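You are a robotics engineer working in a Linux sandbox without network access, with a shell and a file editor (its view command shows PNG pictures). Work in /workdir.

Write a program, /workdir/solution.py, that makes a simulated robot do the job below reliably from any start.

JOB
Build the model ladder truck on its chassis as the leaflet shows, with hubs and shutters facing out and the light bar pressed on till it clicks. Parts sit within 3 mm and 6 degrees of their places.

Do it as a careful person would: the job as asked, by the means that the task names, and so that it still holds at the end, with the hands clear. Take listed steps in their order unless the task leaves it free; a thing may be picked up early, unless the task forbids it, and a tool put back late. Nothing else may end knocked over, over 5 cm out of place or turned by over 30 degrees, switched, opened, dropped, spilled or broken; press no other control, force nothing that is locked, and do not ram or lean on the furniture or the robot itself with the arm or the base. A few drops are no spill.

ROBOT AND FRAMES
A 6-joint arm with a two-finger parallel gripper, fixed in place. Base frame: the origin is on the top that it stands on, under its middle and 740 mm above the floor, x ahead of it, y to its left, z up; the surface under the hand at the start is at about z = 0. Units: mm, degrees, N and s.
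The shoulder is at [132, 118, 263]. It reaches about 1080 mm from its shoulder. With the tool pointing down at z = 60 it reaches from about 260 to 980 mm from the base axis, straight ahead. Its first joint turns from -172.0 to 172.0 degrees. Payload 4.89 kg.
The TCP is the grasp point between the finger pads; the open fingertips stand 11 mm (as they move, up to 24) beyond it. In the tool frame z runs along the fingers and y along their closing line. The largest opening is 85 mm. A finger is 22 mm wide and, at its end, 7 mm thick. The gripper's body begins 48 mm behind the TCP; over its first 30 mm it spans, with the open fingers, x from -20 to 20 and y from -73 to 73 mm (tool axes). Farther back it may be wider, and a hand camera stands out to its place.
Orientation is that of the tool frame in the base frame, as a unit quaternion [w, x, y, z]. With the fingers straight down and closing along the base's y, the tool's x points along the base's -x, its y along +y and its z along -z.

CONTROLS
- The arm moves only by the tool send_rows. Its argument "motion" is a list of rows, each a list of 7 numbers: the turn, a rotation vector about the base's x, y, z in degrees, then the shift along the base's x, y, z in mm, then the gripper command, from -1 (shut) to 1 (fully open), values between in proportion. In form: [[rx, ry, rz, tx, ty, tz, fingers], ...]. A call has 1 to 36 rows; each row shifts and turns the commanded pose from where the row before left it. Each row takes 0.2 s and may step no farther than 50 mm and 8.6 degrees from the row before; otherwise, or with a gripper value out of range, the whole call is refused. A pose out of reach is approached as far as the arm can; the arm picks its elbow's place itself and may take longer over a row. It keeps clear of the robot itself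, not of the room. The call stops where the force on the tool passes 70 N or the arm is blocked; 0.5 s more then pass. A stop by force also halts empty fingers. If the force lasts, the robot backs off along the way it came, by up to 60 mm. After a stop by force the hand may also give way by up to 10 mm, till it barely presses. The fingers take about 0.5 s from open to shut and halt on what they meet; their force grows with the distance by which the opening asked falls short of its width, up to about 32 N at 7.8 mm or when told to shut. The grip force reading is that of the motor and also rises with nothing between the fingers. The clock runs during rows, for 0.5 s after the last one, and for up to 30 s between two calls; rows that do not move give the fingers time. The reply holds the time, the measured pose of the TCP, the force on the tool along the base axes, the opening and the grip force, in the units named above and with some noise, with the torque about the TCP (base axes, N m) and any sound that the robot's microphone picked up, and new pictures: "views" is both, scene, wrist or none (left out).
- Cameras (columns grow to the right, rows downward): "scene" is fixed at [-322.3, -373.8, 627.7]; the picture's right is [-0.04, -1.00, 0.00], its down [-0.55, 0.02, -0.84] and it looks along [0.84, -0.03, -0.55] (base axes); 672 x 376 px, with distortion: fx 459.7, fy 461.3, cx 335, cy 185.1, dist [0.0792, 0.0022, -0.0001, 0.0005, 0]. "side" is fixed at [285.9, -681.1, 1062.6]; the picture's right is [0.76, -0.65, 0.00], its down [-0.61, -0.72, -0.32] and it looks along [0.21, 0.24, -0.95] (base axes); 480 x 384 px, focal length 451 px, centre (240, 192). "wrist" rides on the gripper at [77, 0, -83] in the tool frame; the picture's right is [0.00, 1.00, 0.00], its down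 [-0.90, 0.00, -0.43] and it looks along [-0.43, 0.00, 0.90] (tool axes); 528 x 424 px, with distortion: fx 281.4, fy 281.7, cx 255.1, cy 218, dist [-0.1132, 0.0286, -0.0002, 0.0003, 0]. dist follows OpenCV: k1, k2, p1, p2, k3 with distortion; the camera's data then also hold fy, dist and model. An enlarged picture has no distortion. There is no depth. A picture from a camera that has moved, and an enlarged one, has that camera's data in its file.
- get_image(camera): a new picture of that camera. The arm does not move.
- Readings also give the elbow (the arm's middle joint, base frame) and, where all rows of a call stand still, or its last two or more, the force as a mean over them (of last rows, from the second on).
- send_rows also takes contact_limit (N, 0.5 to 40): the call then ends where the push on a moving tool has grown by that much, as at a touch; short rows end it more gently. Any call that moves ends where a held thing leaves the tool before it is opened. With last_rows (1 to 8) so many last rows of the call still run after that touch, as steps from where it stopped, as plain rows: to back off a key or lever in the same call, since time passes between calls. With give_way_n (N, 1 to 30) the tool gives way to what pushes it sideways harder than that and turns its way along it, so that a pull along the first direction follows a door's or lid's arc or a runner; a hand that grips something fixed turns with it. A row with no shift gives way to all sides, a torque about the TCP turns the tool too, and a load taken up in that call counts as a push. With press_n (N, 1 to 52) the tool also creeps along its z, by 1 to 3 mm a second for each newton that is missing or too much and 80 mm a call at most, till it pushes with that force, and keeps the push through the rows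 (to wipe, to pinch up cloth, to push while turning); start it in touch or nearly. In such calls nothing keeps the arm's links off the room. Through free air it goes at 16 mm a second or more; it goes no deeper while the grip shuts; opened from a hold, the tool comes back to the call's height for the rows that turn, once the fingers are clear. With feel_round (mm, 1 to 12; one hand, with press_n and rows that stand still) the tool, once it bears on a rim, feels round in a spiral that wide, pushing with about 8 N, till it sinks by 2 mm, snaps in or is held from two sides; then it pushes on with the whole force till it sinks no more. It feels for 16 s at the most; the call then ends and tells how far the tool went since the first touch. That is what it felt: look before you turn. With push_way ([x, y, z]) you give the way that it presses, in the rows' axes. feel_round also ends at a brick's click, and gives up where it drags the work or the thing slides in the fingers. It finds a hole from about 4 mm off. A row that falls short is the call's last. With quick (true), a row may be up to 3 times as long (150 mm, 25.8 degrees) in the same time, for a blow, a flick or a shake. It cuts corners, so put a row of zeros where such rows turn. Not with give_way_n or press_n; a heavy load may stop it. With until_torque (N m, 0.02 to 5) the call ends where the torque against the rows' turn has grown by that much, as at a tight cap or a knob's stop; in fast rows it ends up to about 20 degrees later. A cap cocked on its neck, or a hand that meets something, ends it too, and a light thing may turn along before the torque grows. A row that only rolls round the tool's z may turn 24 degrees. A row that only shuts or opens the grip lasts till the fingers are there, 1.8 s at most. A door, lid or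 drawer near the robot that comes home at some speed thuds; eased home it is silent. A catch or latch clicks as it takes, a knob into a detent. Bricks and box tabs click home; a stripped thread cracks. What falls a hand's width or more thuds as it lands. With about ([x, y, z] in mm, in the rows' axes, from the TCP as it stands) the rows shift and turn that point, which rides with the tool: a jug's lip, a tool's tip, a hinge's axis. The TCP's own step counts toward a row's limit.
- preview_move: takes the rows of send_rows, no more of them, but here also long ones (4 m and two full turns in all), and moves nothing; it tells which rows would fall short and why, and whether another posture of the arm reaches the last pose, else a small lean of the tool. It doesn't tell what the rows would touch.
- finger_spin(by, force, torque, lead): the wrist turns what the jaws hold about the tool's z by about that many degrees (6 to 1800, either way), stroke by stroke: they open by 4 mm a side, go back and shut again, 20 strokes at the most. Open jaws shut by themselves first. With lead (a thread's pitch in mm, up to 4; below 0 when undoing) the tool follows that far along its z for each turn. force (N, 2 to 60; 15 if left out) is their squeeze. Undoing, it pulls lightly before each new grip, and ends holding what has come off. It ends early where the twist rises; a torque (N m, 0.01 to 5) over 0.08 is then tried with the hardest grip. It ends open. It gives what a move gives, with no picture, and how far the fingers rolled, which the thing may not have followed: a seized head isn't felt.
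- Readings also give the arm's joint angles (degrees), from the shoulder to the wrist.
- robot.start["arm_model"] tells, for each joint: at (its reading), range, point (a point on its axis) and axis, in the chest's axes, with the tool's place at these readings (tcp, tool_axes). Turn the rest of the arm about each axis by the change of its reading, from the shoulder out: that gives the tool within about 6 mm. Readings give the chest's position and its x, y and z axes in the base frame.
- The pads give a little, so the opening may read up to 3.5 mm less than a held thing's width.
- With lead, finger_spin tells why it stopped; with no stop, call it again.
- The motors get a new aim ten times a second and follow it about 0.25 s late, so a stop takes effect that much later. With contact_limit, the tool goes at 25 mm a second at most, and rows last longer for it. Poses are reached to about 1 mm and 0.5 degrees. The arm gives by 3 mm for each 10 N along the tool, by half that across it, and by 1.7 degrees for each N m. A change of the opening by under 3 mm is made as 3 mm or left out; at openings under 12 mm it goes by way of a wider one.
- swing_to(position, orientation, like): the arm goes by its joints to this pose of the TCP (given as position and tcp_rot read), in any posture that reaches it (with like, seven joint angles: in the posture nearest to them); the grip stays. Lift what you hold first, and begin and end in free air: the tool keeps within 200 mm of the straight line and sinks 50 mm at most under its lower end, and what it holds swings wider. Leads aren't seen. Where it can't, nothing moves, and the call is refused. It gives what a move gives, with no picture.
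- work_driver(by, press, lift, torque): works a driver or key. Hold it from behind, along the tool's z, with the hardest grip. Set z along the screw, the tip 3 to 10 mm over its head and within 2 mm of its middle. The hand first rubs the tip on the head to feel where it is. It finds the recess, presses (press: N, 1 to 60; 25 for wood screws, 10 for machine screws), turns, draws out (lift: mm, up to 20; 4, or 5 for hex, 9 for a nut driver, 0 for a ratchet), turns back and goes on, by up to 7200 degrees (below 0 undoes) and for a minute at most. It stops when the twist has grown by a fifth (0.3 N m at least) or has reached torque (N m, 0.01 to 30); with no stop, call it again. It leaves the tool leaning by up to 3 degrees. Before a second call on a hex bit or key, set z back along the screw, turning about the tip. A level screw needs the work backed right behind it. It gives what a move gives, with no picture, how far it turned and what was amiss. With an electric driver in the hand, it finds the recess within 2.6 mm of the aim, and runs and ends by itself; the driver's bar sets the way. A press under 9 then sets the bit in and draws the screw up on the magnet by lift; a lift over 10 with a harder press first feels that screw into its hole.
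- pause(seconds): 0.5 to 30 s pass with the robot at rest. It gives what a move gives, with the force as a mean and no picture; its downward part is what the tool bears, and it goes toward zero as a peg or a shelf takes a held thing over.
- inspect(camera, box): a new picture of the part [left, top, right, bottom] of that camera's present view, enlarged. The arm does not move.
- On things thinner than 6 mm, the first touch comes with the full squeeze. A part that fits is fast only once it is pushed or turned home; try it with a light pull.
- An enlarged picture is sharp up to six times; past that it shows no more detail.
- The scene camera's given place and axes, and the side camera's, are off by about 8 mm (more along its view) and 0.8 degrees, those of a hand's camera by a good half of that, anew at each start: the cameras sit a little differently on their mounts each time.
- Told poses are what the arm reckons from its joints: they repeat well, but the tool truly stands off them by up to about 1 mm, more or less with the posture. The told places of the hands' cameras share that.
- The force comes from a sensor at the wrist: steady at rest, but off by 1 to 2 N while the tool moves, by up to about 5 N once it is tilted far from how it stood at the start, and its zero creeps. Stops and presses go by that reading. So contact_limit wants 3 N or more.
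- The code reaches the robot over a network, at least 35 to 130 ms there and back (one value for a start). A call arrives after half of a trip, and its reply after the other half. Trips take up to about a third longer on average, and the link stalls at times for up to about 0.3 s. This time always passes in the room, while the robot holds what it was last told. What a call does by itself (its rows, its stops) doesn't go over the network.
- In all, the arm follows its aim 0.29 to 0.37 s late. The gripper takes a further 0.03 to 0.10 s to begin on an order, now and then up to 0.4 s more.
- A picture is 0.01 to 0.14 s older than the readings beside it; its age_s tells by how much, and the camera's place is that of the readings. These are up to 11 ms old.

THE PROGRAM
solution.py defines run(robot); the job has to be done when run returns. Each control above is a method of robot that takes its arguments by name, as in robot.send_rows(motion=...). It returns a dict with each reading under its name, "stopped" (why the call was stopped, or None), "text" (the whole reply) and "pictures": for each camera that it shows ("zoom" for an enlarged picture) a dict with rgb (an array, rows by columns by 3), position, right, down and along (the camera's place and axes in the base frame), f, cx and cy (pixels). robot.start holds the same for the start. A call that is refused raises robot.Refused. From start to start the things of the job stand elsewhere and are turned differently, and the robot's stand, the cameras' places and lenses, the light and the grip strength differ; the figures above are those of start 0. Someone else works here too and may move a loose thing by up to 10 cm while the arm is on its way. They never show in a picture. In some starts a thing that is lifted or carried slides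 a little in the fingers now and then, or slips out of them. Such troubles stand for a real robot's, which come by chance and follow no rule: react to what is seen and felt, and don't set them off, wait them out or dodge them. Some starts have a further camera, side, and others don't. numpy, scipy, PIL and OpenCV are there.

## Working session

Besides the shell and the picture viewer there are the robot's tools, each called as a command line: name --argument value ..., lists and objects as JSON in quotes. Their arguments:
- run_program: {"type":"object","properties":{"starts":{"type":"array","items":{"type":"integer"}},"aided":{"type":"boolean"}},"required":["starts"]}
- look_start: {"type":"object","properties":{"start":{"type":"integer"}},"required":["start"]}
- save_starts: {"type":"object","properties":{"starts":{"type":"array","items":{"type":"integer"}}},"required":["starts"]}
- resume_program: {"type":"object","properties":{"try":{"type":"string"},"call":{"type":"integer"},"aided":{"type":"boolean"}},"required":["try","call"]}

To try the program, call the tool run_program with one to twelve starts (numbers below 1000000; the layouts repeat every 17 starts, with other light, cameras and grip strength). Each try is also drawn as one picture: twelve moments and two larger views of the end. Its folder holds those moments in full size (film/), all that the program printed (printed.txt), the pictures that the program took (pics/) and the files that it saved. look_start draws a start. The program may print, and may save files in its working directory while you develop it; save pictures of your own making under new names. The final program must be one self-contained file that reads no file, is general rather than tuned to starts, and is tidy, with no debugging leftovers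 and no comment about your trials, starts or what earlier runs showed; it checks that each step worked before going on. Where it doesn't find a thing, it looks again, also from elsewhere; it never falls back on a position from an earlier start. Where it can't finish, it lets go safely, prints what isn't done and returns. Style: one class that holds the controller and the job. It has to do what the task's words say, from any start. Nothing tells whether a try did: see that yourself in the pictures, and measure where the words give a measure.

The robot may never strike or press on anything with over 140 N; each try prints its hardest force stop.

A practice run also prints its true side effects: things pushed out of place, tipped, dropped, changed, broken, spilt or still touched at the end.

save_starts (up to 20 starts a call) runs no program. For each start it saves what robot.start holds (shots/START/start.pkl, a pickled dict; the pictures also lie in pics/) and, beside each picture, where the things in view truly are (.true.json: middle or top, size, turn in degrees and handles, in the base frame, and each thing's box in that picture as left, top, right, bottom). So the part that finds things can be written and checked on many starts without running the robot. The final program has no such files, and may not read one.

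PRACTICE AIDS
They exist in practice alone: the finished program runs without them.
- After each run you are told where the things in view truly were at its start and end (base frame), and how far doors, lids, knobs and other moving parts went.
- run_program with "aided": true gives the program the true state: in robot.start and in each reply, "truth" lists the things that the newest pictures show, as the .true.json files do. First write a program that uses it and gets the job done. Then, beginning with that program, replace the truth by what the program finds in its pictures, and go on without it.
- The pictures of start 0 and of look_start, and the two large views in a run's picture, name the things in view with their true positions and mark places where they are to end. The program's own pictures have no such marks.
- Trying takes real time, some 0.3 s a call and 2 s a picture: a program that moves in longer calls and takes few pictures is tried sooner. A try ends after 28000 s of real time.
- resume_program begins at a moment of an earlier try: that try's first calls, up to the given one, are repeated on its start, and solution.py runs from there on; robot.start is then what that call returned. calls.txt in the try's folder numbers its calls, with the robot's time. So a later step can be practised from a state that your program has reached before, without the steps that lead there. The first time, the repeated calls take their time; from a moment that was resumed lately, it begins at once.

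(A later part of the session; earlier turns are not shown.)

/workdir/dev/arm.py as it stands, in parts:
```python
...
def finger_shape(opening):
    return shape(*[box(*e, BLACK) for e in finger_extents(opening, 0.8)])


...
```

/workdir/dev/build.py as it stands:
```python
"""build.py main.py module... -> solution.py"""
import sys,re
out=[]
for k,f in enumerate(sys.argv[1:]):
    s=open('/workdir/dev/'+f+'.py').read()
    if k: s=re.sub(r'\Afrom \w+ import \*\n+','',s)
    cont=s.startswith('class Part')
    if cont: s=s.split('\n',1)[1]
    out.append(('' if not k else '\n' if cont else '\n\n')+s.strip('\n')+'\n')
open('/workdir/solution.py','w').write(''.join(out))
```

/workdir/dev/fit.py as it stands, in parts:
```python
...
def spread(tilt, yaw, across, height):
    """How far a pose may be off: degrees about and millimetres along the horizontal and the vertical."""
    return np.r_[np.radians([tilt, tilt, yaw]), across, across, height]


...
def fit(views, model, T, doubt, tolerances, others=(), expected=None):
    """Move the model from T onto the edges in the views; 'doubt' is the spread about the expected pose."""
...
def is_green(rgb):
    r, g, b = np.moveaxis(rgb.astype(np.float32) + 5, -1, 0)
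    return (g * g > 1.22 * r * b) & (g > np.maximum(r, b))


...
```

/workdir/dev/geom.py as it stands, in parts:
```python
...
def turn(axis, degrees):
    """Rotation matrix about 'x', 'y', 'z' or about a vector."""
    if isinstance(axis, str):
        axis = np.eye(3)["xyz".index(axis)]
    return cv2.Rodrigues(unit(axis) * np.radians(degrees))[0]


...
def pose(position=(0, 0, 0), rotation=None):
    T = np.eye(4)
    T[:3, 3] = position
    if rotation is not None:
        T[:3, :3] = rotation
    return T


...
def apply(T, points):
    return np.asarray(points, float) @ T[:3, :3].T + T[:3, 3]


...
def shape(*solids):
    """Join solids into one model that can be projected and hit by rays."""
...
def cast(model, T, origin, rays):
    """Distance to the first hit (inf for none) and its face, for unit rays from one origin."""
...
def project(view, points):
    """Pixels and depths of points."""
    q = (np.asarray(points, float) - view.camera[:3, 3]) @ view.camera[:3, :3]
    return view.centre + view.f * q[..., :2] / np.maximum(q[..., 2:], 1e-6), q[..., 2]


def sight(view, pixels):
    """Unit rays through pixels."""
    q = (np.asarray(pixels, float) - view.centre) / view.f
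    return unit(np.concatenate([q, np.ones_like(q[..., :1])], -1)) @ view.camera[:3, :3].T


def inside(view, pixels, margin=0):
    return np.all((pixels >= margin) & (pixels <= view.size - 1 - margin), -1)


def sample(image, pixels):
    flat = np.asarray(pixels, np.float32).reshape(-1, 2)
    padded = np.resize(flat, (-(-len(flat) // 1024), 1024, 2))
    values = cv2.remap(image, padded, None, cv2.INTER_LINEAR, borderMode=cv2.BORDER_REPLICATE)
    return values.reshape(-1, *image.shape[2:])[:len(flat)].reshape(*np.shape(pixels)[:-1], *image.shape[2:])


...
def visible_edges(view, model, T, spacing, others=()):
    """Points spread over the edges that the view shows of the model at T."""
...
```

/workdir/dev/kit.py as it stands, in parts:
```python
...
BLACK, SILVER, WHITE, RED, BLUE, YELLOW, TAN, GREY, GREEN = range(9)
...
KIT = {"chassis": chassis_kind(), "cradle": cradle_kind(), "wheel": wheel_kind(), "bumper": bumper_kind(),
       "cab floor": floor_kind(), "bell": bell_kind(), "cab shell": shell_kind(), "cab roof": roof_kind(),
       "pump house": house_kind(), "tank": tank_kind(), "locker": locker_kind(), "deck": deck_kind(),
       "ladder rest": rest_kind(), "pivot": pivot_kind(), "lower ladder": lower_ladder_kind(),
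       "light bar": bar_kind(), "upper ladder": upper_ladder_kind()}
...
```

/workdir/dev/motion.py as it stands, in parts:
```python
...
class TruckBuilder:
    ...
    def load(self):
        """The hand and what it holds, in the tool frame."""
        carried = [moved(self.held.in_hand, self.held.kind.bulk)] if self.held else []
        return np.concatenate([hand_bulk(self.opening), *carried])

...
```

```bash
cd /workdir; cat > dev/dd.py <<'E'
import sys,pickle,glob; sys.path.insert(0,'/workdir/dev')
from fit import *
np.set_printoptions(precision=2,suppress=True,linewidth=200)
def revive(d,X=np.eye(4)):
    rgb=d['rgb']; tone=cv2.GaussianBlur(np.sqrt(rgb.astype(np.float32)+8)*16,(0,0),0.8)
    return Record(rgb=rgb,tone=tone,f=d['f'],centre=d['centre'],size=np.array(rgb.shape[1::-1]),told=d['told'],camera=d['told']@X,tool=d['tool'],opening=d['opening'],blockers=[(finger_shape(d['opening']),d['tool'])])
def draw(view,model,T,others=(),spacing=3,scale=1,im=None,col=(255,0,255)):
    if im is None: im=cv2.resize(view.rgb[:,:,::-1],None,fx=scale,fy=scale,interpolation=cv2.INTER_CUBIC)
    m=visible_edges(view,model,T,spacing,others)
    for u in project(view,apply(T,m.local))[0]:
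        x,y=np.round((u+.5)*scale-.5).astype(int); im[y,x]=col
    return im
def tile(ims,cols,s=1):
    h=max(i.shape[0] for i in ims); w=max(i.shape[1] for i in ims); rows=-(-len(ims)//cols)
    W=np.zeros((h*rows,w*cols,3),np.uint8)
    for k,i in enumerate(ims): W[(k//cols)*h:(k//cols)*h+i.shape[0],(k%cols)*w:(k%cols)*w+i.shape[1]]=i
    return W if s==1 else cv2.resize(W,None,fx=s,fy=s,interpolation=cv2.INTER_AREA)
E
python - <<'E'
import sys; sys.path.insert(0,'dev')
from dd import *
d=pickle.load(open('runs/009_start1/data.pkl','rb'))
cv2.imwrite('/tmp/m1.png',tile([v['rgb'][:,:,::-1] for v in d['survey']+sum(d['cal'],[])],7,.5))
E
```

```text
(no output)
```

View /tmp/m1.png

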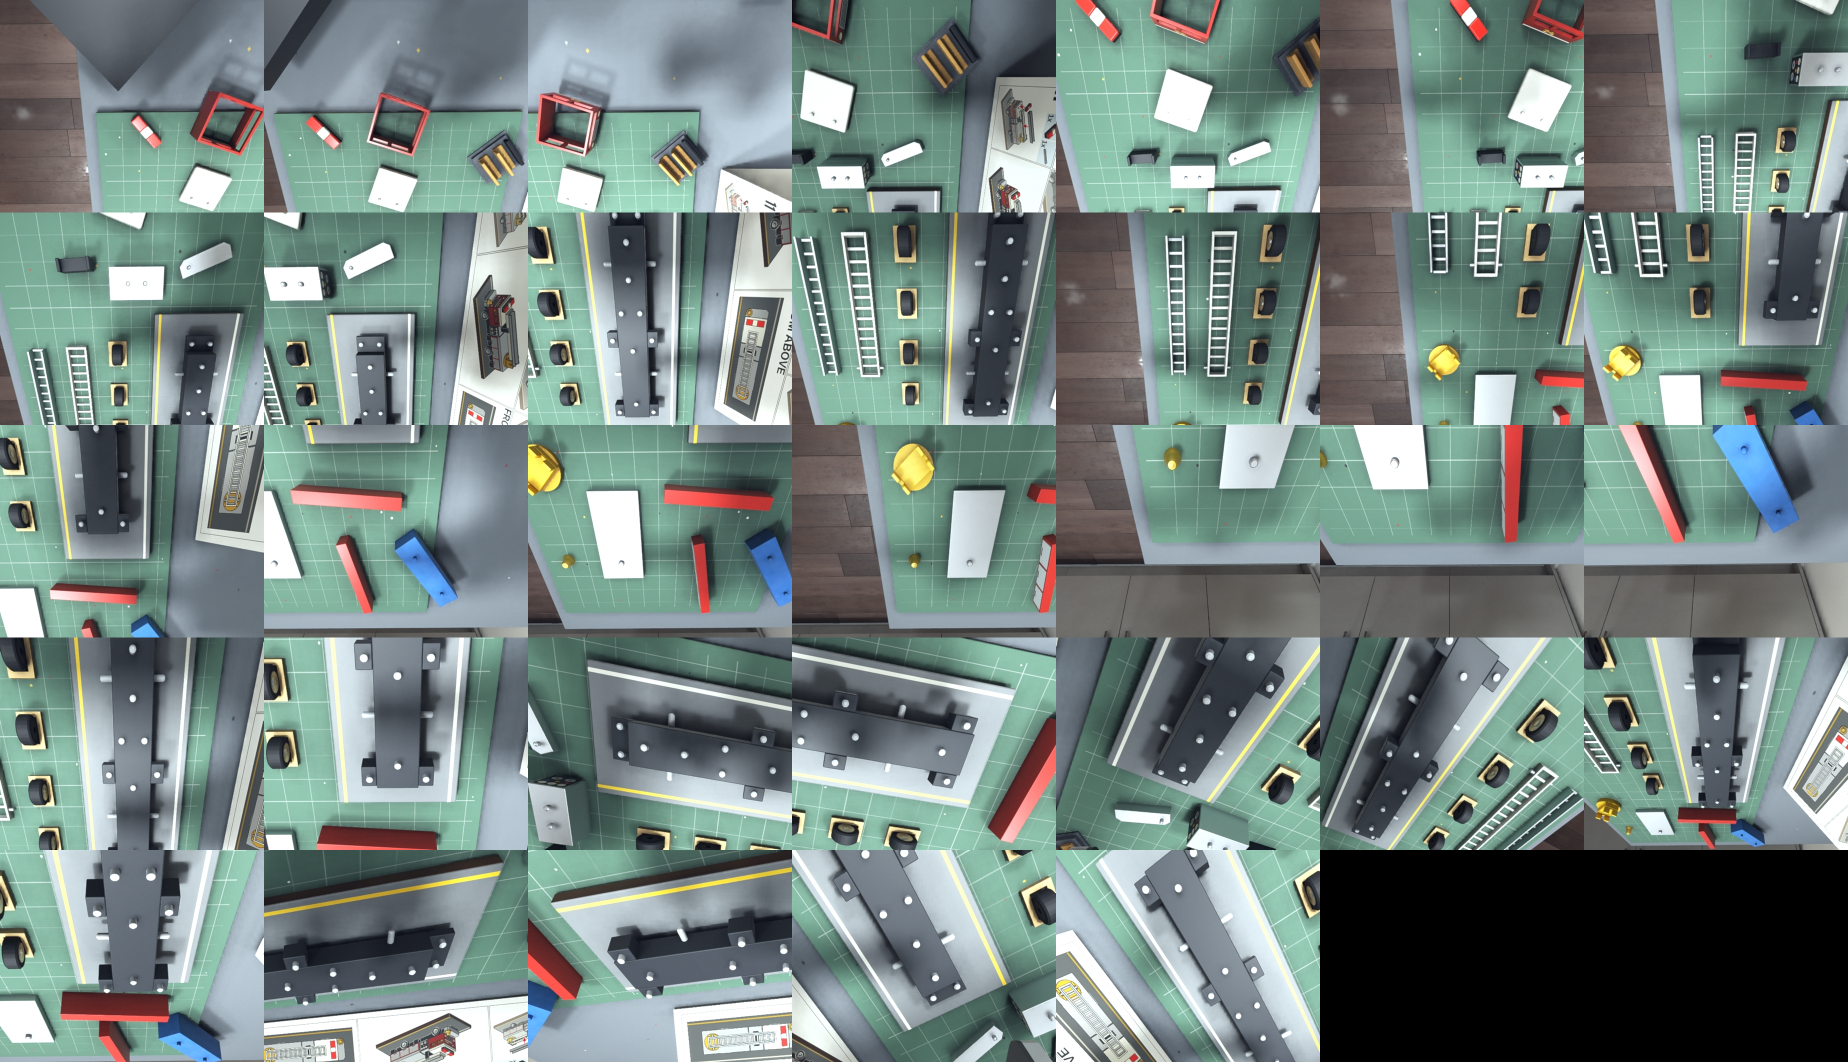

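run_program --starts '[0,2,3,4,5,6,7,8,9,10,11,12]' --aided true

```text
start 0: the program ran to its end; ended at 63 s after 60 calls; force stops 0; side effects: none; picture: runs/010_start0/film.png
truly, at the start (base frame, mm): model truck chassis middle [590.0, -358.0, 34.0], turned -45.0 degrees; model wheel middle [450.0, -364.0, 23.0], turned -45.0 degrees; model wheel middle [494.0, -408.0, 23.0], turned -45.0 degrees; model wheel middle [538.0, -452.0, 23.0], turned -45.0 degrees; model wheel middle [582.0, -496.0, 23.0], turned -45.0 degrees; silver bumper middle [367.0, -85.0, 18.0], turned -142.0 degrees; cab floor middle [467.0, -180.0, 24.0], turned 180.0 degrees; red cab shell middle [385.0, -260.0, 28.0], turned -62.0 degrees; white cab roof middle [227.0, -309.0, 18.0], turned -110.0 degrees; silver pump house middle [195.0, -228.0, 30.0], turned 103.0 degrees; blue water tank middle [791.0, -503.0, 26.0], turned -45.0 degrees; red side locker middle [750.0, -544.0, 23.0], turned -45.0 degrees; red side locker middle [668.0, -575.0, 23.0], turned 62.0 degrees; silver top deck middle [714.0, -715.0, 17.0], turned 100.0 degrees; yellow ladder pivot middle [533.0, -604.0, 24.0], turned -31.0 degrees; black ladder rest middle [337.0, -106.0, 22.0], turned 40.0 degrees
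truly, at the end (base frame, mm): model truck chassis middle [590.0, -358.0, 34.0], turned -45.0 degrees; model wheel middle [450.0, -364.0, 23.0], turned -45.0 degrees; model wheel middle [494.0, -408.0, 23.0], turned -45.0 degrees; model wheel middle [538.0, -452.0, 23.0], turned -45.0 degrees; model wheel middle [582.0, -496.0, 23.0], turned -45.0 degrees; silver bumper middle [367.0, -85.0, 18.0], turned -142.0 degrees; cab floor middle [467.0, -180.0, 24.0], turned 180.0 degrees; red cab shell middle [385.0, -260.0, 28.0], turned -62.0 degrees; white cab roof middle [227.0, -309.0, 18.0], turned -110.0 degrees; silver pump house middle [195.0, -228.0, 30.0], turned 103.0 degrees; blue water tank middle [791.0, -503.0, 26.0], turned -45.0 degrees; red side locker middle [750.0, -544.0, 23.0], turned -45.0 degrees; red side locker middle [668.0, -575.0, 23.0], turned 62.0 degrees; silver top deck middle [714.0, -715.0, 17.0], turned 100.0 degrees; yellow ladder pivot middle [533.0, -604.0, 24.0], turned -31.0 degrees; black ladder rest middle [337.0, -106.0, 22.0], turned 40.0 degrees
[ 0.49 -0.29 -0.03] [-4.08 -2.7  -2.89] [ 0.    0.   -0.   -0.97 -0.72  0.47] 0.8049191902656041

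start 2: the program ran to its end; ended at 64 s after 60 calls; force stops 0; side effects: none; picture: runs/010_start2/film.png
truly, at the start (base frame, mm): model truck chassis middle [590.0, -428.0, 34.0], turned -45.0 degrees; model wheel middle [450.0, -435.0, 23.0], turned -45.0 degrees; model wheel middle [494.0, -479.0, 23.0], turned -45.0 degrees; model wheel middle [538.0, -522.0, 23.0], turned -45.0 degrees; model wheel middle [582.0, -566.0, 23.0], turned -45.0 degrees; silver bumper middle [276.0, -219.0, 18.0], turned -19.0 degrees; cab floor middle [430.0, -257.0, 24.0], turned 89.0 degrees; red cab shell middle [347.0, -329.0, 28.0], turned -166.0 degrees; white cab roof middle [209.0, -337.0, 18.0], turned -132.0 degrees; silver pump house middle [278.0, -391.0, 30.0], turned 59.0 degrees; blue water tank middle [836.0, -659.0, 26.0], turned -139.0 degrees; red side locker middle [750.0, -614.0, 23.0], turned -45.0 degrees; red side locker middle [716.0, -648.0, 23.0], turned -45.0 degrees; silver top deck middle [667.0, -698.0, 17.0], turned -45.0 degrees; yellow ladder pivot middle [507.0, -674.0, 24.0], turned 172.0 degrees; black ladder rest middle [323.0, -445.0, 22.0], turned 1.0 degrees
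truly, at the end (base frame, mm): model truck chassis middle [590.0, -428.0, 34.0], turned -45.0 degrees; model wheel middle [450.0, -435.0, 23.0], turned -45.0 degrees; model wheel middle [494.0, -479.0, 23.0], turned -45.0 degrees; model wheel middle [538.0, -522.0, 23.0], turned -45.0 degrees; model wheel middle [582.0, -566.0, 23.0], turned -45.0 degrees; silver bumper middle [276.0, -219.0, 18.0], turned -19.0 degrees; cab floor middle [430.0, -257.0, 24.0], turned 89.0 degrees; red cab shell middle [347.0, -329.0, 28.0], turned -166.0 degrees; white cab roof middle [209.0, -337.0, 18.0], turned -132.0 degrees; silver pump house middle [278.0, -391.0, 30.0], turned 59.0 degrees; blue water tank middle [836.0, -659.0, 26.0], turned -139.0 degrees; red side locker middle [750.0, -614.0, 23.0], turned -45.0 degrees; red side locker middle [716.0, -648.0, 23.0], turned -45.0 degrees; silver top deck middle [667.0, -698.0, 17.0], turned -45.0 degrees; yellow ladder pivot middle [507.0, -674.0, 24.0], turned 172.0 degrees; black ladder rest middle [323.0, -445.0, 22.0], turned 1.0 degrees
[0.05 0.16 0.09] [-1.89 -1.79 -7.29] [-0.   -0.   -0.   -0.09  0.15 -0.49] 0.7757529493801704

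start 3: the program ran to its end; ended at 62 s after 60 calls; force stops 0; side effects: none; picture: runs/010_start3/film.png
truly, at the start (base frame, mm): model truck chassis middle [590.0, -428.0, 34.0], turned -45.0 degrees; model wheel middle [450.0, -435.0, 23.0], turned -45.0 degrees; model wheel middle [494.0, -479.0, 23.0], turned -45.0 degrees; model wheel middle [538.0, -522.0, 23.0], turned -45.0 degrees; model wheel middle [582.0, -566.0, 23.0], turned -45.0 degrees; silver bumper middle [419.0, -266.0, 18.0], turned -137.0 degrees; cab floor middle [470.0, -176.0, 22.0], turned -74.0 degrees; red cab shell middle [192.0, -352.0, 28.0], turned 49.0 degrees; white cab roof middle [251.0, -288.0, 18.0], turned 64.0 degrees; silver pump house middle [378.0, -139.0, 30.0], turned 135.0 degrees; blue water tank middle [791.0, -574.0, 26.0], turned -45.0 degrees; red side locker middle [827.0, -655.0, 23.0], turned -131.0 degrees; red side locker middle [716.0, -648.0, 23.0], turned -45.0 degrees; silver top deck middle [708.0, -783.0, 17.0], turned 176.0 degrees; yellow ladder pivot middle [649.0, -692.0, 24.0], turned 165.0 degrees; black ladder rest middle [494.0, -663.0, 22.0], turned -136.0 degrees
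truly, at the end (base frame, mm): model truck chassis middle [590.0, -428.0, 34.0], turned -45.0 degrees; model wheel middle [450.0, -435.0, 23.0], turned -45.0 degrees; model wheel middle [494.0, -479.0, 23.0], turned -45.0 degrees; model wheel middle [538.0, -522.0, 23.0], turned -45.0 degrees; model wheel middle [582.0, -566.0, 23.0], turned -45.0 degrees; silver bumper middle [419.0, -266.0, 18.0], turned -137.0 degrees; cab floor middle [470.0, -176.0, 22.0], turned -74.0 degrees; red cab shell middle [192.0, -352.0, 28.0], turned 49.0 degrees; white cab roof middle [251.0, -288.0, 18.0], turned 64.0 degrees; silver pump house middle [378.0, -139.0, 30.0], turned 135.0 degrees; blue water tank middle [791.0, -574.0, 26.0], turned -45.0 degrees; red side locker middle [827.0, -655.0, 23.0], turned -131.0 degrees; red side locker middle [716.0, -648.0, 23.0], turned -45.0 degrees; silver top deck middle [708.0, -783.0, 17.0], turned 176.0 degrees; yellow ladder pivot middle [649.0, -692.0, 24.0], turned 165.0 degrees; black ladder rest middle [494.0, -663.0, 22.0], turned -136.0 degrees
[ 0.24 -0.02 -0.06] [-2.95  1.57 -0.64] [ 0.    0.   -0.   -0.15  0.67 -0.09] 0.800373967459025

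start 4: the program ran to its end; ended at 62 s after 60 calls; force stops 0; side effects: none; picture: runs/010_start4/film.png
truly, at the start (base frame, mm): model truck chassis middle [590.0, -358.0, 34.0], turned -45.0 degrees; model wheel middle [450.0, -364.0, 23.0], turned -45.0 degrees; model wheel middle [494.0, -408.0, 23.0], turned -45.0 degrees; model wheel middle [538.0, -452.0, 23.0], turned -45.0 degrees; model wheel middle [582.0, -496.0, 23.0], turned -45.0 degrees; silver bumper middle [368.0, -70.0, 18.0], turned 160.0 degrees; cab floor middle [446.0, -100.0, 24.0], turned -14.0 degrees; red cab shell middle [349.0, -228.0, 28.0], turned -45.0 degrees; white cab roof middle [194.0, -274.0, 18.0], turned 55.0 degrees; silver pump house middle [385.0, -375.0, 30.0], turned 135.0 degrees; blue water tank middle [804.0, -537.0, 26.0], turned -48.0 degrees; red side locker middle [833.0, -499.0, 23.0], turned -47.0 degrees; red side locker middle [768.0, -642.0, 23.0], turned -51.0 degrees; silver top deck middle [671.0, -722.0, 17.0], turned -71.0 degrees; yellow ladder pivot middle [308.0, -419.0, 24.0], turned -37.0 degrees; black ladder rest middle [346.0, -302.0, 22.0], turned -140.0 degrees
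truly, at the end (base frame, mm): model truck chassis middle [590.0, -358.0, 34.0], turned -45.0 degrees; model wheel middle [450.0, -364.0, 23.0], turned -45.0 degrees; model wheel middle [494.0, -408.0, 23.0], turned -45.0 degrees; model wheel middle [538.0, -452.0, 23.0], turned -45.0 degrees; model wheel middle [582.0, -496.0, 23.0], turned -45.0 degrees; silver bumper middle [368.0, -70.0, 18.0], turned 160.0 degrees; cab floor middle [446.0, -100.0, 24.0], turned -14.0 degrees; red cab shell middle [349.0, -228.0, 28.0], turned -45.0 degrees; white cab roof middle [194.0, -274.0, 18.0], turned 55.0 degrees; silver pump house middle [385.0, -375.0, 30.0], turned 135.0 degrees; blue water tank middle [804.0, -537.0, 26.0], turned -48.0 degrees; red side locker middle [833.0, -499.0, 23.0], turned -47.0 degrees; red side locker middle [768.0, -642.0, 23.0], turned -51.0 degrees; silver top deck middle [671.0, -722.0, 17.0], turned -71.0 degrees; yellow ladder pivot middle [308.0, -419.0, 24.0], turned -37.0 degrees; black ladder rest middle [346.0, -302.0, 22.0], turned -140.0 degrees
[-0.26 -0.2  -0.01] [ 3.78 -2.55 -5.99] [ 0.   -0.   -0.   -0.87 -0.05 -0.21] 0.7860698506137569

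start 5: the program ran to its end; ended at 61 s after 60 calls; force stops 0; side effects: none; picture: runs/010_start5/film.png
truly, at the start (base frame, mm): model truck chassis middle [590.0, -429.0, 34.0], turned -45.0 degrees; model wheel middle [450.0, -435.0, 23.0], turned -45.0 degrees; model wheel middle [494.0, -479.0, 23.0], turned -45.0 degrees; model wheel middle [538.0, -522.0, 23.0], turned -45.0 degrees; model wheel middle [582.0, -566.0, 23.0], turned -45.0 degrees; silver bumper middle [366.0, -434.0, 18.0], turned 8.0 degrees; cab floor middle [380.0, -180.0, 24.0], turned 173.0 degrees; red cab shell middle [393.0, -321.0, 28.0], turned -10.0 degrees; white cab roof middle [217.0, -357.0, 18.0], turned -29.0 degrees; silver pump house middle [472.0, -269.0, 30.0], turned -103.0 degrees; blue water tank middle [877.0, -590.0, 25.0], turned -179.0 degrees; red side locker middle [750.0, -614.0, 23.0], turned -45.0 degrees; red side locker middle [746.0, -672.0, 23.0], turned -30.0 degrees; silver top deck middle [675.0, -781.0, 17.0], turned 165.0 degrees; yellow ladder pivot middle [529.0, -653.0, 24.0], turned 155.0 degrees; black ladder rest middle [340.0, -491.0, 22.0], turned -32.0 degrees
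truly, at the end (base frame, mm): model truck chassis middle [590.0, -429.0, 34.0], turned -45.0 degrees; model wheel middle [450.0, -435.0, 23.0], turned -45.0 degrees; model wheel middle [494.0, -479.0, 23.0], turned -45.0 degrees; model wheel middle [538.0, -522.0, 23.0], turned -45.0 degrees; model wheel middle [582.0, -566.0, 23.0], turned -45.0 degrees; silver bumper middle [366.0, -434.0, 18.0], turned 8.0 degrees; cab floor middle [380.0, -180.0, 24.0], turned 173.0 degrees; red cab shell middle [393.0, -321.0, 28.0], turned -10.0 degrees; white cab roof middle [217.0, -357.0, 18.0], turned -29.0 degrees; silver pump house middle [472.0, -269.0, 30.0], turned -103.0 degrees; blue water tank middle [877.0, -590.0, 25.0], turned -179.0 degrees; red side locker middle [750.0, -614.0, 23.0], turned -45.0 degrees; red side locker middle [746.0, -672.0, 23.0], turned -30.0 degrees; silver top deck middle [675.0, -781.0, 17.0], turned 165.0 degrees; yellow ladder pivot middle [529.0, -653.0, 24.0], turned 155.0 degrees; black ladder rest middle [340.0, -491.0, 22.0], turned -32.0 degrees
[ 0.02 -0.15  0.23] [ 2.41 -1.32  2.26] [-0.    0.   -0.   -1.43 -0.24 -0.48] 0.8020524956304621

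start 6: the program ran to its end; ended at 59 s after 60 calls; force stops 0; side effects: none; picture: runs/010_start6/film.png
truly, at the start (base frame, mm): model truck chassis middle [770.0, 114.0, 34.0], turned 0.0 degrees; model wheel middle [676.0, 11.0, 23.0], turned 0.0 degrees; model wheel middle [738.0, 11.0, 23.0], turned 0.0 degrees; model wheel middle [800.0, 11.0, 23.0], turned 0.0 degrees; model wheel middle [862.0, 11.0, 23.0], turned 0.0 degrees; silver bumper middle [502.0, 207.0, 16.0], turned 34.0 degrees; cab floor middle [420.0, -54.0, 24.0], turned -180.0 degrees; red cab shell middle [526.0, 28.0, 28.0], turned -64.0 degrees; white cab roof middle [379.0, 112.0, 16.0], turned 75.0 degrees; silver pump house middle [463.0, 122.0, 30.0], turned 118.0 degrees; blue water tank middle [1080.0, 196.0, 26.0], turned 119.0 degrees; red side locker middle [944.0, 114.0, 23.0], turned -89.0 degrees; red side locker middle [1101.0, 42.0, 23.0], turned -3.0 degrees; silver top deck middle [1015.0, -22.0, 17.0], turned 0.0 degrees; yellow ladder pivot middle [993.0, -118.0, 24.0], turned -135.0 degrees; black ladder rest middle [564.0, -129.0, 22.0], turned -126.0 degrees
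truly, at the end (base frame, mm): model truck chassis middle [770.0, 114.0, 34.0], turned 0.0 degrees; model wheel middle [676.0, 11.0, 23.0], turned 0.0 degrees; model wheel middle [738.0, 11.0, 23.0], turned 0.0 degrees; model wheel middle [800.0, 11.0, 23.0], turned 0.0 degrees; model wheel middle [862.0, 11.0, 23.0], turned 0.0 degrees; silver bumper middle [502.0, 207.0, 16.0], turned 34.0 degrees; cab floor middle [420.0, -54.0, 24.0], turned -180.0 degrees; red cab shell middle [526.0, 28.0, 28.0], turned -64.0 degrees; white cab roof middle [379.0, 112.0, 16.0], turned 75.0 degrees; silver pump house middle [463.0, 122.0, 30.0], turned 118.0 degrees; blue water tank middle [1080.0, 196.0, 26.0], turned 119.0 degrees; red side locker middle [944.0, 114.0, 23.0], turned -89.0 degrees; red side locker middle [1101.0, 42.0, 23.0], turned -3.0 degrees; silver top deck middle [1015.0, -22.0, 17.0], turned 0.0 degrees; yellow ladder pivot middle [993.0, -118.0, 24.0], turned -135.0 degrees; black ladder rest middle [564.0, -129.0, 22.0], turned -126.0 degrees
[-0.27 -0.04 -0.45] [  2.25   6.64 -10.13] [-0.   -0.   -0.   -0.72 -1.4  -0.97] 0.7815001723121423

start 7: the program ran to its end; ended at 61 s after 60 calls; force stops 0; side effects: none; picture: runs/010_start7/film.png
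truly, at the start (base frame, mm): model truck chassis middle [661.0, -428.0, 34.0], turned -45.0 degrees; model wheel middle [521.0, -435.0, 23.0], turned -45.0 degrees; model wheel middle [565.0, -479.0, 23.0], turned -45.0 degrees; model wheel middle [609.0, -522.0, 23.0], turned -45.0 degrees; model wheel middle [653.0, -566.0, 23.0], turned -45.0 degrees; silver bumper middle [483.0, -346.0, 18.0], turned 98.0 degrees; cab floor middle [487.0, -232.0, 24.0], turned -45.0 degrees; red cab shell middle [420.0, -298.0, 28.0], turned -45.0 degrees; white cab roof middle [393.0, -467.0, 18.0], turned 88.0 degrees; silver pump house middle [353.0, -207.0, 30.0], turned 61.0 degrees; blue water tank middle [908.0, -611.0, 26.0], turned -41.0 degrees; red side locker middle [821.0, -614.0, 23.0], turned -45.0 degrees; red side locker middle [826.0, -723.0, 23.0], turned 48.0 degrees; silver top deck middle [718.0, -696.0, 17.0], turned -137.0 degrees; yellow ladder pivot middle [604.0, -663.0, 24.0], turned -71.0 degrees; black ladder rest middle [284.0, -349.0, 22.0], turned -61.0 degrees
truly, at the end (base frame, mm): model truck chassis middle [661.0, -428.0, 34.0], turned -45.0 degrees; model wheel middle [521.0, -435.0, 23.0], turned -45.0 degrees; model wheel middle [565.0, -479.0, 23.0], turned -45.0 degrees; model wheel middle [609.0, -522.0, 23.0], turned -45.0 degrees; model wheel middle [653.0, -566.0, 23.0], turned -45.0 degrees; silver bumper middle [483.0, -346.0, 18.0], turned 98.0 degrees; cab floor middle [487.0, -232.0, 24.0], turned -45.0 degrees; red cab shell middle [420.0, -298.0, 28.0], turned -45.0 degrees; white cab roof middle [393.0, -467.0, 18.0], turned 88.0 degrees; silver pump house middle [353.0, -207.0, 30.0], turned 61.0 degrees; blue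 water tank middle [908.0, -611.0, 26.0], turned -41.0 degrees; red side locker middle [821.0, -614.0, 23.0], turned -45.0 degrees; red side locker middle [826.0, -723.0, 23.0], turned 48.0 degrees; silver top deck middle [718.0, -696.0, 17.0], turned -137.0 degrees; yellow ladder pivot middle [604.0, -663.0, 24.0], turned -71.0 degrees; black ladder rest middle [284.0, -349.0, 22.0], turned -61.0 degrees
[-0.1  -0.65  0.15] [-1.16  0.87 -3.78] [-0.   -0.   -0.   -0.32  0.09 -0.37] 0.7940167975567041

start 8: the program ran to its end; ended at 66 s after 60 calls; force stops 0; side effects: none; picture: runs/010_start8/film.png
truly, at the start (base frame, mm): model truck chassis middle [519.0, -358.0, 34.0], turned -45.0 degrees; model wheel middle [380.0, -364.0, 23.0], turned -45.0 degrees; model wheel middle [424.0, -408.0, 23.0], turned -45.0 degrees; model wheel middle [467.0, -452.0, 23.0], turned -45.0 degrees; model wheel middle [511.0, -496.0, 23.0], turned -45.0 degrees; silver bumper middle [405.0, -210.0, 18.0], turned -45.0 degrees; cab floor middle [313.0, -257.0, 24.0], turned 100.0 degrees; red cab shell middle [181.0, -294.0, 28.0], turned 26.0 degrees; white cab roof middle [247.0, -354.0, 18.0], turned 131.0 degrees; silver pump house middle [243.0, -79.0, 28.0], turned 44.0 degrees; blue water tank middle [664.0, -491.0, 26.0], turned 22.0 degrees; red side locker middle [767.0, -588.0, 23.0], turned -145.0 degrees; red side locker middle [591.0, -543.0, 23.0], turned 137.0 degrees; silver top deck middle [596.0, -627.0, 17.0], turned -45.0 degrees; yellow ladder pivot middle [550.0, -706.0, 24.0], turned 69.0 degrees; black ladder rest middle [245.0, -152.0, 22.0], turned -48.0 degrees
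truly, at the end (base frame, mm): model truck chassis middle [519.0, -358.0, 34.0], turned -45.0 degrees; model wheel middle [380.0, -364.0, 23.0], turned -45.0 degrees; model wheel middle [424.0, -408.0, 23.0], turned -45.0 degrees; model wheel middle [467.0, -452.0, 23.0], turned -45.0 degrees; model wheel middle [511.0, -496.0, 23.0], turned -45.0 degrees; silver bumper middle [405.0, -210.0, 18.0], turned -45.0 degrees; cab floor middle [313.0, -257.0, 24.0], turned 100.0 degrees; red cab shell middle [181.0, -294.0, 28.0], turned 26.0 degrees; white cab roof middle [247.0, -354.0, 18.0], turned 131.0 degrees; silver pump house middle [243.0, -79.0, 28.0], turned 44.0 degrees; blue water tank middle [664.0, -491.0, 26.0], turned 22.0 degrees; red side locker middle [767.0, -588.0, 23.0], turned -145.0 degrees; red side locker middle [591.0, -543.0, 23.0], turned 137.0 degrees; silver top deck middle [596.0, -627.0, 17.0], turned -45.0 degrees; yellow ladder pivot middle [550.0, -706.0, 24.0], turned 69.0 degrees; black ladder rest middle [245.0, -152.0, 22.0], turned -48.0 degrees
[-0.12 -0.01 -0.16] [1.47 0.2  9.68] [-0.   -0.    0.   -0.12  1.66 -0.75] 0.784311140013814

start 9: the program ran to its end; ended at 63 s after 60 calls; force stops 0; side effects: none; picture: runs/010_start9/film.png
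truly, at the start (base frame, mm): model truck chassis middle [590.0, -358.0, 34.0], turned -45.0 degrees; model wheel middle [450.0, -364.0, 23.0], turned -45.0 degrees; model wheel middle [494.0, -408.0, 23.0], turned -45.0 degrees; model wheel middle [538.0, -452.0, 23.0], turned -45.0 degrees; model wheel middle [582.0, -496.0, 23.0], turned -45.0 degrees; silver bumper middle [429.0, -250.0, 18.0], turned -79.0 degrees; cab floor middle [416.0, -161.0, 24.0], turned -45.0 degrees; red cab shell middle [365.0, -90.0, 28.0], turned 141.0 degrees; white cab roof middle [320.0, -271.0, 18.0], turned 137.0 degrees; silver pump house middle [363.0, -212.0, 30.0], turned -95.0 degrees; blue water tank middle [839.0, -517.0, 26.0], turned 154.0 degrees; red side locker middle [750.0, -544.0, 23.0], turned -45.0 degrees; red side locker middle [699.0, -560.0, 23.0], turned 157.0 degrees; silver top deck middle [695.0, -708.0, 17.0], turned -77.0 degrees; yellow ladder pivot middle [638.0, -587.0, 24.0], turned 43.0 degrees; black ladder rest middle [370.0, -378.0, 22.0], turned 44.0 degrees
truly, at the end (base frame, mm): model truck chassis middle [590.0, -358.0, 34.0], turned -45.0 degrees; model wheel middle [450.0, -364.0, 23.0], turned -45.0 degrees; model wheel middle [494.0, -408.0, 23.0], turned -45.0 degrees; model wheel middle [538.0, -452.0, 23.0], turned -45.0 degrees; model wheel middle [582.0, -496.0, 23.0], turned -45.0 degrees; silver bumper middle [429.0, -250.0, 18.0], turned -79.0 degrees; cab floor middle [416.0, -161.0, 24.0], turned -45.0 degrees; red cab shell middle [365.0, -90.0, 28.0], turned 141.0 degrees; white cab roof middle [320.0, -271.0, 18.0], turned 137.0 degrees; silver pump house middle [363.0, -212.0, 30.0], turned -95.0 degrees;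 blue water tank middle [839.0, -517.0, 26.0], turned 154.0 degrees; red side locker middle [750.0, -544.0, 23.0], turned -45.0 degrees; red side locker middle [699.0, -560.0, 23.0], turned 157.0 degrees; silver top deck middle [695.0, -708.0, 17.0], turned -77.0 degrees; yellow ladder pivot middle [638.0, -587.0, 24.0], turned 43.0 degrees; black ladder rest middle [370.0, -378.0, 22.0], turned 44.0 degrees
[ 0.37  0.31 -0.09] [1.43 3.73 7.69] [-0.    0.   -0.   -0.53  1.37 -0.12] 0.8026870293569354

start 10: the program ran to its end; ended at 61 s after 60 calls; force stops 0; side effects: none; picture: runs/010_start10/film.png
truly, at the start (base frame, mm): model truck chassis middle [661.0, -428.0, 34.0], turned -45.0 degrees; model wheel middle [521.0, -435.0, 23.0], turned -45.0 degrees; model wheel middle [565.0, -479.0, 23.0], turned -45.0 degrees; model wheel middle [609.0, -522.0, 23.0], turned -45.0 degrees; model wheel middle [653.0, -566.0, 23.0], turned -45.0 degrees; silver bumper middle [443.0, -336.0, 18.0], turned 135.0 degrees; cab floor middle [503.0, -274.0, 24.0], turned -55.0 degrees; red cab shell middle [399.0, -293.0, 28.0], turned -134.0 degrees; white cab roof middle [339.0, -386.0, 18.0], turned -104.0 degrees; silver pump house middle [397.0, -484.0, 30.0], turned 48.0 degrees; blue water tank middle [729.0, -653.0, 26.0], turned -49.0 degrees; red side locker middle [821.0, -614.0, 23.0], turned -45.0 degrees; red side locker middle [787.0, -648.0, 23.0], turned -45.0 degrees; silver top deck middle [747.0, -785.0, 17.0], turned -60.0 degrees; yellow ladder pivot middle [606.0, -689.0, 24.0], turned -47.0 degrees; black ladder rest middle [307.0, -303.0, 22.0], turned -160.0 degrees
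truly, at the end (base frame, mm): model truck chassis middle [661.0, -428.0, 34.0], turned -45.0 degrees; model wheel middle [521.0, -435.0, 23.0], turned -45.0 degrees; model wheel middle [565.0, -479.0, 23.0], turned -45.0 degrees; model wheel middle [609.0, -522.0, 23.0], turned -45.0 degrees; model wheel middle [653.0, -566.0, 23.0], turned -45.0 degrees; silver bumper middle [443.0, -336.0, 18.0], turned 135.0 degrees; cab floor middle [503.0, -274.0, 24.0], turned -55.0 degrees; red cab shell middle [399.0, -293.0, 28.0], turned -134.0 degrees; white cab roof middle [339.0, -386.0, 18.0], turned -104.0 degrees; silver pump house middle [397.0, -484.0, 30.0], turned 48.0 degrees; blue water tank middle [729.0, -653.0, 26.0], turned -49.0 degrees; red side locker middle [821.0, -614.0, 23.0], turned -45.0 degrees; red side locker middle [787.0, -648.0, 23.0], turned -45.0 degrees; silver top deck middle [747.0, -785.0, 17.0], turned -60.0 degrees; yellow ladder pivot middle [606.0, -689.0, 24.0], turned -47.0 degrees; black ladder rest middle [307.0, -303.0, 22.0], turned -160.0 degrees
[ 0.59  0.25 -0.35] [-2.79  3.13 -1.85] [-0.    0.   -0.   -0.06 -1.31 -0.8 ] 0.8028274265488985

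start 11: the program ran to its end; ended at 60 s after 60 calls; force stops 0; side effects: none; picture: runs/010_start11/film.png
truly, at the start (base frame, mm): model truck chassis middle [661.0, -428.0, 34.0], turned -45.0 degrees; model wheel middle [521.0, -435.0, 23.0], turned -45.0 degrees; model wheel middle [565.0, -479.0, 23.0], turned -45.0 degrees; model wheel middle [609.0, -522.0, 23.0], turned -45.0 degrees; model wheel middle [653.0, -566.0, 23.0], turned -45.0 degrees; silver bumper middle [331.0, -338.0, 18.0], turned 151.0 degrees; cab floor middle [543.0, -177.0, 22.0], turned 118.0 degrees; red cab shell middle [427.0, -161.0, 28.0], turned 8.0 degrees; white cab roof middle [426.0, -410.0, 18.0], turned 144.0 degrees; silver pump house middle [260.0, -301.0, 30.0], turned 79.0 degrees; blue water tank middle [918.0, -588.0, 26.0], turned -145.0 degrees; red side locker middle [821.0, -614.0, 23.0], turned -45.0 degrees; red side locker middle [673.0, -723.0, 23.0], turned -132.0 degrees; silver top deck middle [727.0, -769.0, 17.0], turned 63.0 degrees; yellow ladder pivot middle [700.0, -614.0, 24.0], turned 137.0 degrees; black ladder rest middle [436.0, -312.0, 22.0], turned -143.0 degrees
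truly, at the end (base frame, mm): model truck chassis middle [661.0, -428.0, 34.0], turned -45.0 degrees; model wheel middle [521.0, -435.0, 23.0], turned -45.0 degrees; model wheel middle [565.0, -479.0, 23.0], turned -45.0 degrees; model wheel middle [609.0, -522.0, 23.0], turned -45.0 degrees; model wheel middle [653.0, -566.0, 23.0], turned -45.0 degrees; silver bumper middle [331.0, -338.0, 18.0], turned 151.0 degrees; cab floor middle [543.0, -177.0, 22.0], turned 118.0 degrees; red cab shell middle [427.0, -161.0, 28.0], turned 8.0 degrees; white cab roof middle [426.0, -410.0, 18.0], turned 144.0 degrees; silver pump house middle [260.0, -301.0, 30.0], turned 79.0 degrees; blue water tank middle [918.0, -588.0, 26.0], turned -145.0 degrees; red side locker middle [821.0, -614.0, 23.0], turned -45.0 degrees; red side locker middle [673.0, -723.0, 23.0], turned -132.0 degrees; silver top deck middle [727.0, -769.0, 17.0], turned 63.0 degrees; yellow ladder pivot middle [700.0, -614.0, 24.0], turned 137.0 degrees; black ladder rest middle [436.0, -312.0, 22.0], turned -143.0 degrees
[ 0.43 -0.77 -0.34] [1.5  0.18 3.64] [-0.    0.    0.   -1.08 -1.03  0.22] 0.8041495362889056

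start 12: the program ran to its end; ended at 63 s after 60 calls; force stops 0; side effects: none; picture: runs/010_start12/film.png
truly, at the start (base frame, mm): model truck chassis middle [625.0, -393.0, 34.0], turned -45.0 degrees; model wheel middle [486.0, -399.0, 23.0], turned -45.0 degrees; model wheel middle [530.0, -443.0, 23.0], turned -45.0 degrees; model wheel middle [573.0, -487.0, 23.0], turned -45.0 degrees; model wheel middle [617.0, -531.0, 23.0], turned -45.0 degrees; silver bumper middle [462.0, -191.0, 18.0], turned 18.0 degrees; cab floor middle [344.0, -247.0, 24.0], turned -87.0 degrees; red cab shell middle [216.0, -305.0, 28.0], turned 25.0 degrees; white cab roof middle [383.0, -123.0, 18.0], turned -29.0 degrees; silver pump house middle [415.0, -323.0, 30.0], turned -105.0 degrees; blue water tank middle [818.0, -532.0, 26.0], turned -54.0 degrees; red side locker middle [786.0, -579.0, 23.0], turned -45.0 degrees; red side locker middle [877.0, -626.0, 23.0], turned 51.0 degrees; silver top deck middle [697.0, -693.0, 17.0], turned -87.0 degrees; yellow ladder pivot middle [561.0, -658.0, 24.0], turned 109.0 degrees; black ladder rest middle [523.0, -139.0, 7.0], turned 167.0 degrees
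truly, at the end (base frame, mm): model truck chassis middle [625.0, -393.0, 34.0], turned -45.0 degrees; model wheel middle [486.0, -399.0, 23.0], turned -45.0 degrees; model wheel middle [530.0, -443.0, 23.0], turned -45.0 degrees; model wheel middle [573.0, -487.0, 23.0], turned -45.0 degrees; model wheel middle [617.0, -531.0, 23.0], turned -45.0 degrees; silver bumper middle [462.0, -191.0, 18.0], turned 18.0 degrees; cab floor middle [344.0, -247.0, 24.0], turned -87.0 degrees; red cab shell middle [216.0, -305.0, 28.0], turned 25.0 degrees; white cab roof middle [383.0, -123.0, 18.0], turned -29.0 degrees; silver pump house middle [415.0, -323.0, 30.0], turned -105.0 degrees; blue water tank middle [818.0, -532.0, 26.0], turned -54.0 degrees; red side locker middle [786.0, -579.0, 23.0], turned -45.0 degrees; red side locker middle [877.0, -626.0, 23.0], turned 51.0 degrees; silver top deck middle [697.0, -693.0, 17.0], turned -87.0 degrees; yellow ladder pivot middle [561.0, -658.0, 24.0], turned 109.0 degrees; black ladder rest middle [523.0, -139.0, 7.0], turned 167.0 degrees
[-0.78 -0.06  0.12] [-0.13  4.09 -6.41] [-0.   -0.    0.    0.42  1.   -0.32] 0.8016275258640614
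```

```bash
cd /workdir; ls runs
```

```text
002_start1
003_start1
004_start1
005_start1
006_start1
007_start1
008_start1
009_start1
010_start0
010_start10
010_start11
010_start12
010_start2
010_start3
010_start4
010_start5
010_start6
010_start7
010_start8
010_start9
```

```bash
cd /workdir; cat >> dev/dd.py <<'E'
NAMES={'model truck chassis':'chassis','model wheel':'wheel','silver bumper':'bumper','cab floor':'cab floor','red cab shell':'cab shell','white cab roof':'cab roof','silver pump house':'pump house','blue water tank':'tank','red side locker':'locker','silver top deck':'deck','yellow ladder pivot':'pivot','black ladder rest':'ladder rest'}
def dataset(f,cal=True):
    d=pickle.load(open(f,'rb')); X=d['X'] if cal else np.eye(4)
    return Record(survey=[revive(v,X) for v in d['survey']],cal=[[revive(v,X) for v in s] for s in d['cal']],X=d['X'],T=d['T'],mat=d['mat'],truth=[(NAMES[t['name']],t) for t in d['truth'] if t['name'] in NAMES])
SETS=['/workdir/runs/009_start1/data.pkl']+sorted(glob.glob('/workdir/runs/010_*/data.pkl'),key=lambda f:int(f.split('start')[1].split('/')[0]))
E
cat > /tmp/a.py <<'E'
import sys,time; sys.path.insert(0,'dev')
from dd import *
from collections import defaultdict
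S=defaultdict(list)
for f in SETS:
    d=dataset(f); gm=[]
    for v in d.survey: gm.append(v.rgb[is_green(v.rgb)][::50])
    g=np.log(np.vstack(gm)+6.); ref=np.median(np.c_[g[:,0]-g[:,1],g[:,2]-g[:,1]],0); print(f[-20:],ref,np.exp(np.median(g[:,1])))
    S['mat'].append(np.c_[g[:,0]-g[:,1],g[:,2]-g[:,1],np.exp(g.max(1))][::10])
    for n,t in d.truth:
        if n=='wheel' or t['tilt']>2: continue
        k=KIT[n]; T=pose((*t['centre'][:2],9),turn('z',t['yaw']))
        vs=[v for v in d.survey if inside(v,project(v,T[:3,3])[0],30)][:4]
        T=fit(vs,k.model,T,spread(.5,2,2,1),(1.5,.7)).pose
        for v in vs:
            u=np.mgrid[2:526:5,2:422:5].reshape(2,-1).T.astype(float); e=v.camera[:3,3]
            fs=[cast(k.model,T,e,sight(v,u+o))[1] for o in ((0,0),(2,2),(-2,-2),(2,-2),(-2,2))]
            ok=(fs[0]>=0)&np.all([x==fs[0] for x in fs],0)
            c=np.log(sample(v.rgb,u[ok])+6.); fc=fs[0][ok]
            for col in set(k.model.colour[fc]):
                for top in (0,1):
                    m=(k.model.colour[fc]==col)&((k.model.normals[fc,2]>.9)==top)
                    S[n,'BLACK SILVER WHITE RED BLUE YELLOW TAN GREY'.split()[col],top].append(np.c_[c[m,0]-c[m,1],c[m,2]-c[m,1],np.exp(c[m].max(1))])
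for k,v in sorted(S.items(),key=lambda x:str(x[0][1:])):
    v=np.vstack(v)
    if len(v)>150: print(k,len(v),*np.percentile(v,[3,50,97],axis=0).T)
E
python /tmp/a.py
```

```text
/009_start1/data.pkl [-0.31 -0.11] 158.0
/010_start0/data.pkl [-0.26 -0.14] 129.99999999999997
/010_start2/data.pkl [-0.24 -0.15] 124.00000000000003
/010_start3/data.pkl [-0.26 -0.15] 130.99999999999994
/010_start4/data.pkl [-0.24 -0.15] 122.00000000000003
/010_start5/data.pkl [-0.22 -0.15] 133.99999999999997
/010_start6/data.pkl [-0.28 -0.11] 119.00000000000003
/010_start7/data.pkl [-0.23 -0.13] 141.00000000000003
/010_start8/data.pkl [-0.21 -0.17] 129.99999999999997
/010_start9/data.pkl [-0.21 -0.18] 129.99999999999997
010_start10/data.pkl [-0.21 -0.18] 125.00000000000004
010_start11/data.pkl [-0.27 -0.11] 139.99999999999994
010_start12/data.pkl [-0.24 -0.15] 119.00000000000003
('chassis', 'BLACK', 0) 1178 [-0.09  0.    0.06] [0.02 0.09 0.23] [28. 43. 62.]
('pump house', 'BLACK', 0) 272 [-0.18 -0.02  0.37] [-0.33  0.    0.23] [ 28.13  64.   162.74]
('ladder rest', 'BLACK', 0) 254 [-0.22 -0.13 -0.04] [-0.01  0.11  0.21] [26.59 33.   45.  ]
('chassis', 'BLACK', 1) 28636 [-0.09 -0.01  0.04] [-0.01  0.07  0.18] [ 39.  65. 137.]
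('cab floor', 'BLACK', 1) 312 [-0.09  0.    0.04] [0.01 0.09 0.17] [35.   62.5  92.35]
('ladder rest', 'BLACK', 1) 1256 [-0.08  0.    0.05] [-0.01  0.05  0.16] [ 41.  78. 115.]
('tank', 'BLUE', 0) 3113 [-0.56 -0.46 -0.26] [0.28 0.43 0.51] [ 38.  73. 109.]
('tank', 'BLUE', 1) 11292 [-0.58 -0.47 -0.31] [0.26 0.41 0.5 ] [122. 193. 260.]
('chassis', 'GREY', 1) 48568 [-0.07  0.    0.04] [-0.04  0.01  0.1 ] [ 41. 126. 209.]
('cab floor', 'GREY', 1) 1148 [-0.09 -0.01  0.04] [0.01 0.08 0.23] [ 29.41  70.   125.  ]
('cab shell', 'RED', 0) 2096 [0.2  0.69 1.05] [-0.18  0.    0.19] [ 39.  71. 127.]
('locker', 'RED', 0) 2889 [0.38 0.72 1.06] [-0.12  0.    0.23] [ 38.  75. 113.]
('locker', 'RED', 1) 9724 [0.22 1.05 1.29] [-0.14 -0.06  0.01] [152. 224. 261.]
('pump house', 'SILVER', 0) 1085 [-0.31 -0.2  -0.04] [-0.16 -0.07  0.1 ] [ 55.  77. 120.]
('locker', 'SILVER', 0) 2106 [-0.11 -0.03  0.17] [-0.08 -0.01  0.1 ] [ 56. 121. 180.]
('deck', 'SILVER', 0) 288 [-0.24 -0.17 -0.1 ] [-0.12 -0.06  0.  ] [ 55.22  76.5  112.  ]
('bumper', 'SILVER', 1) 3279 [-0.04  0.    0.07] [-0.06 -0.01  0.02] [129. 244. 261.]
('pump house', 'SILVER', 1) 6341 [-0.04  0.    0.05] [-0.03 -0.    0.02] [128. 248. 261.]
('deck', 'SILVER', 1) 22776 [-0.02  0.    0.04] [-0.04 -0.01  0.03] [188. 245. 261.]
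('cab floor', 'TAN', 0) 329 [0.27 0.36 0.47] [-0.57 -0.45 -0.32] [ 61.  83. 132.]
('cab floor', 'TAN', 1) 2179 [0.2  0.31 0.37] [-0.58 -0.5  -0.38] [ 72. 163. 233.]
('chassis', 'WHITE', 1) 312 [-0.04  0.02  0.06] [-0.12 -0.06  0.  ] [167.33 218.5  261.  ]
('cab roof', 'WHITE', 1) 13010 [-0.01  0.01  0.04] [-0.06 -0.02  0.  ] [210. 256. 261.]
('chassis', 'YELLOW', 1) 394 [0.   0.13 0.25] [-1.27 -0.94 -0.33] [163.79 236.   261.  ]
('pivot', 'YELLOW', 1) 2745 [0.   0.16 0.31] [-1.3  -0.87 -0.55] [171. 243. 261.]
mat 51404 [-0.31 -0.24 -0.14] [-0.2  -0.14 -0.07] [ 67. 130. 186.]
```

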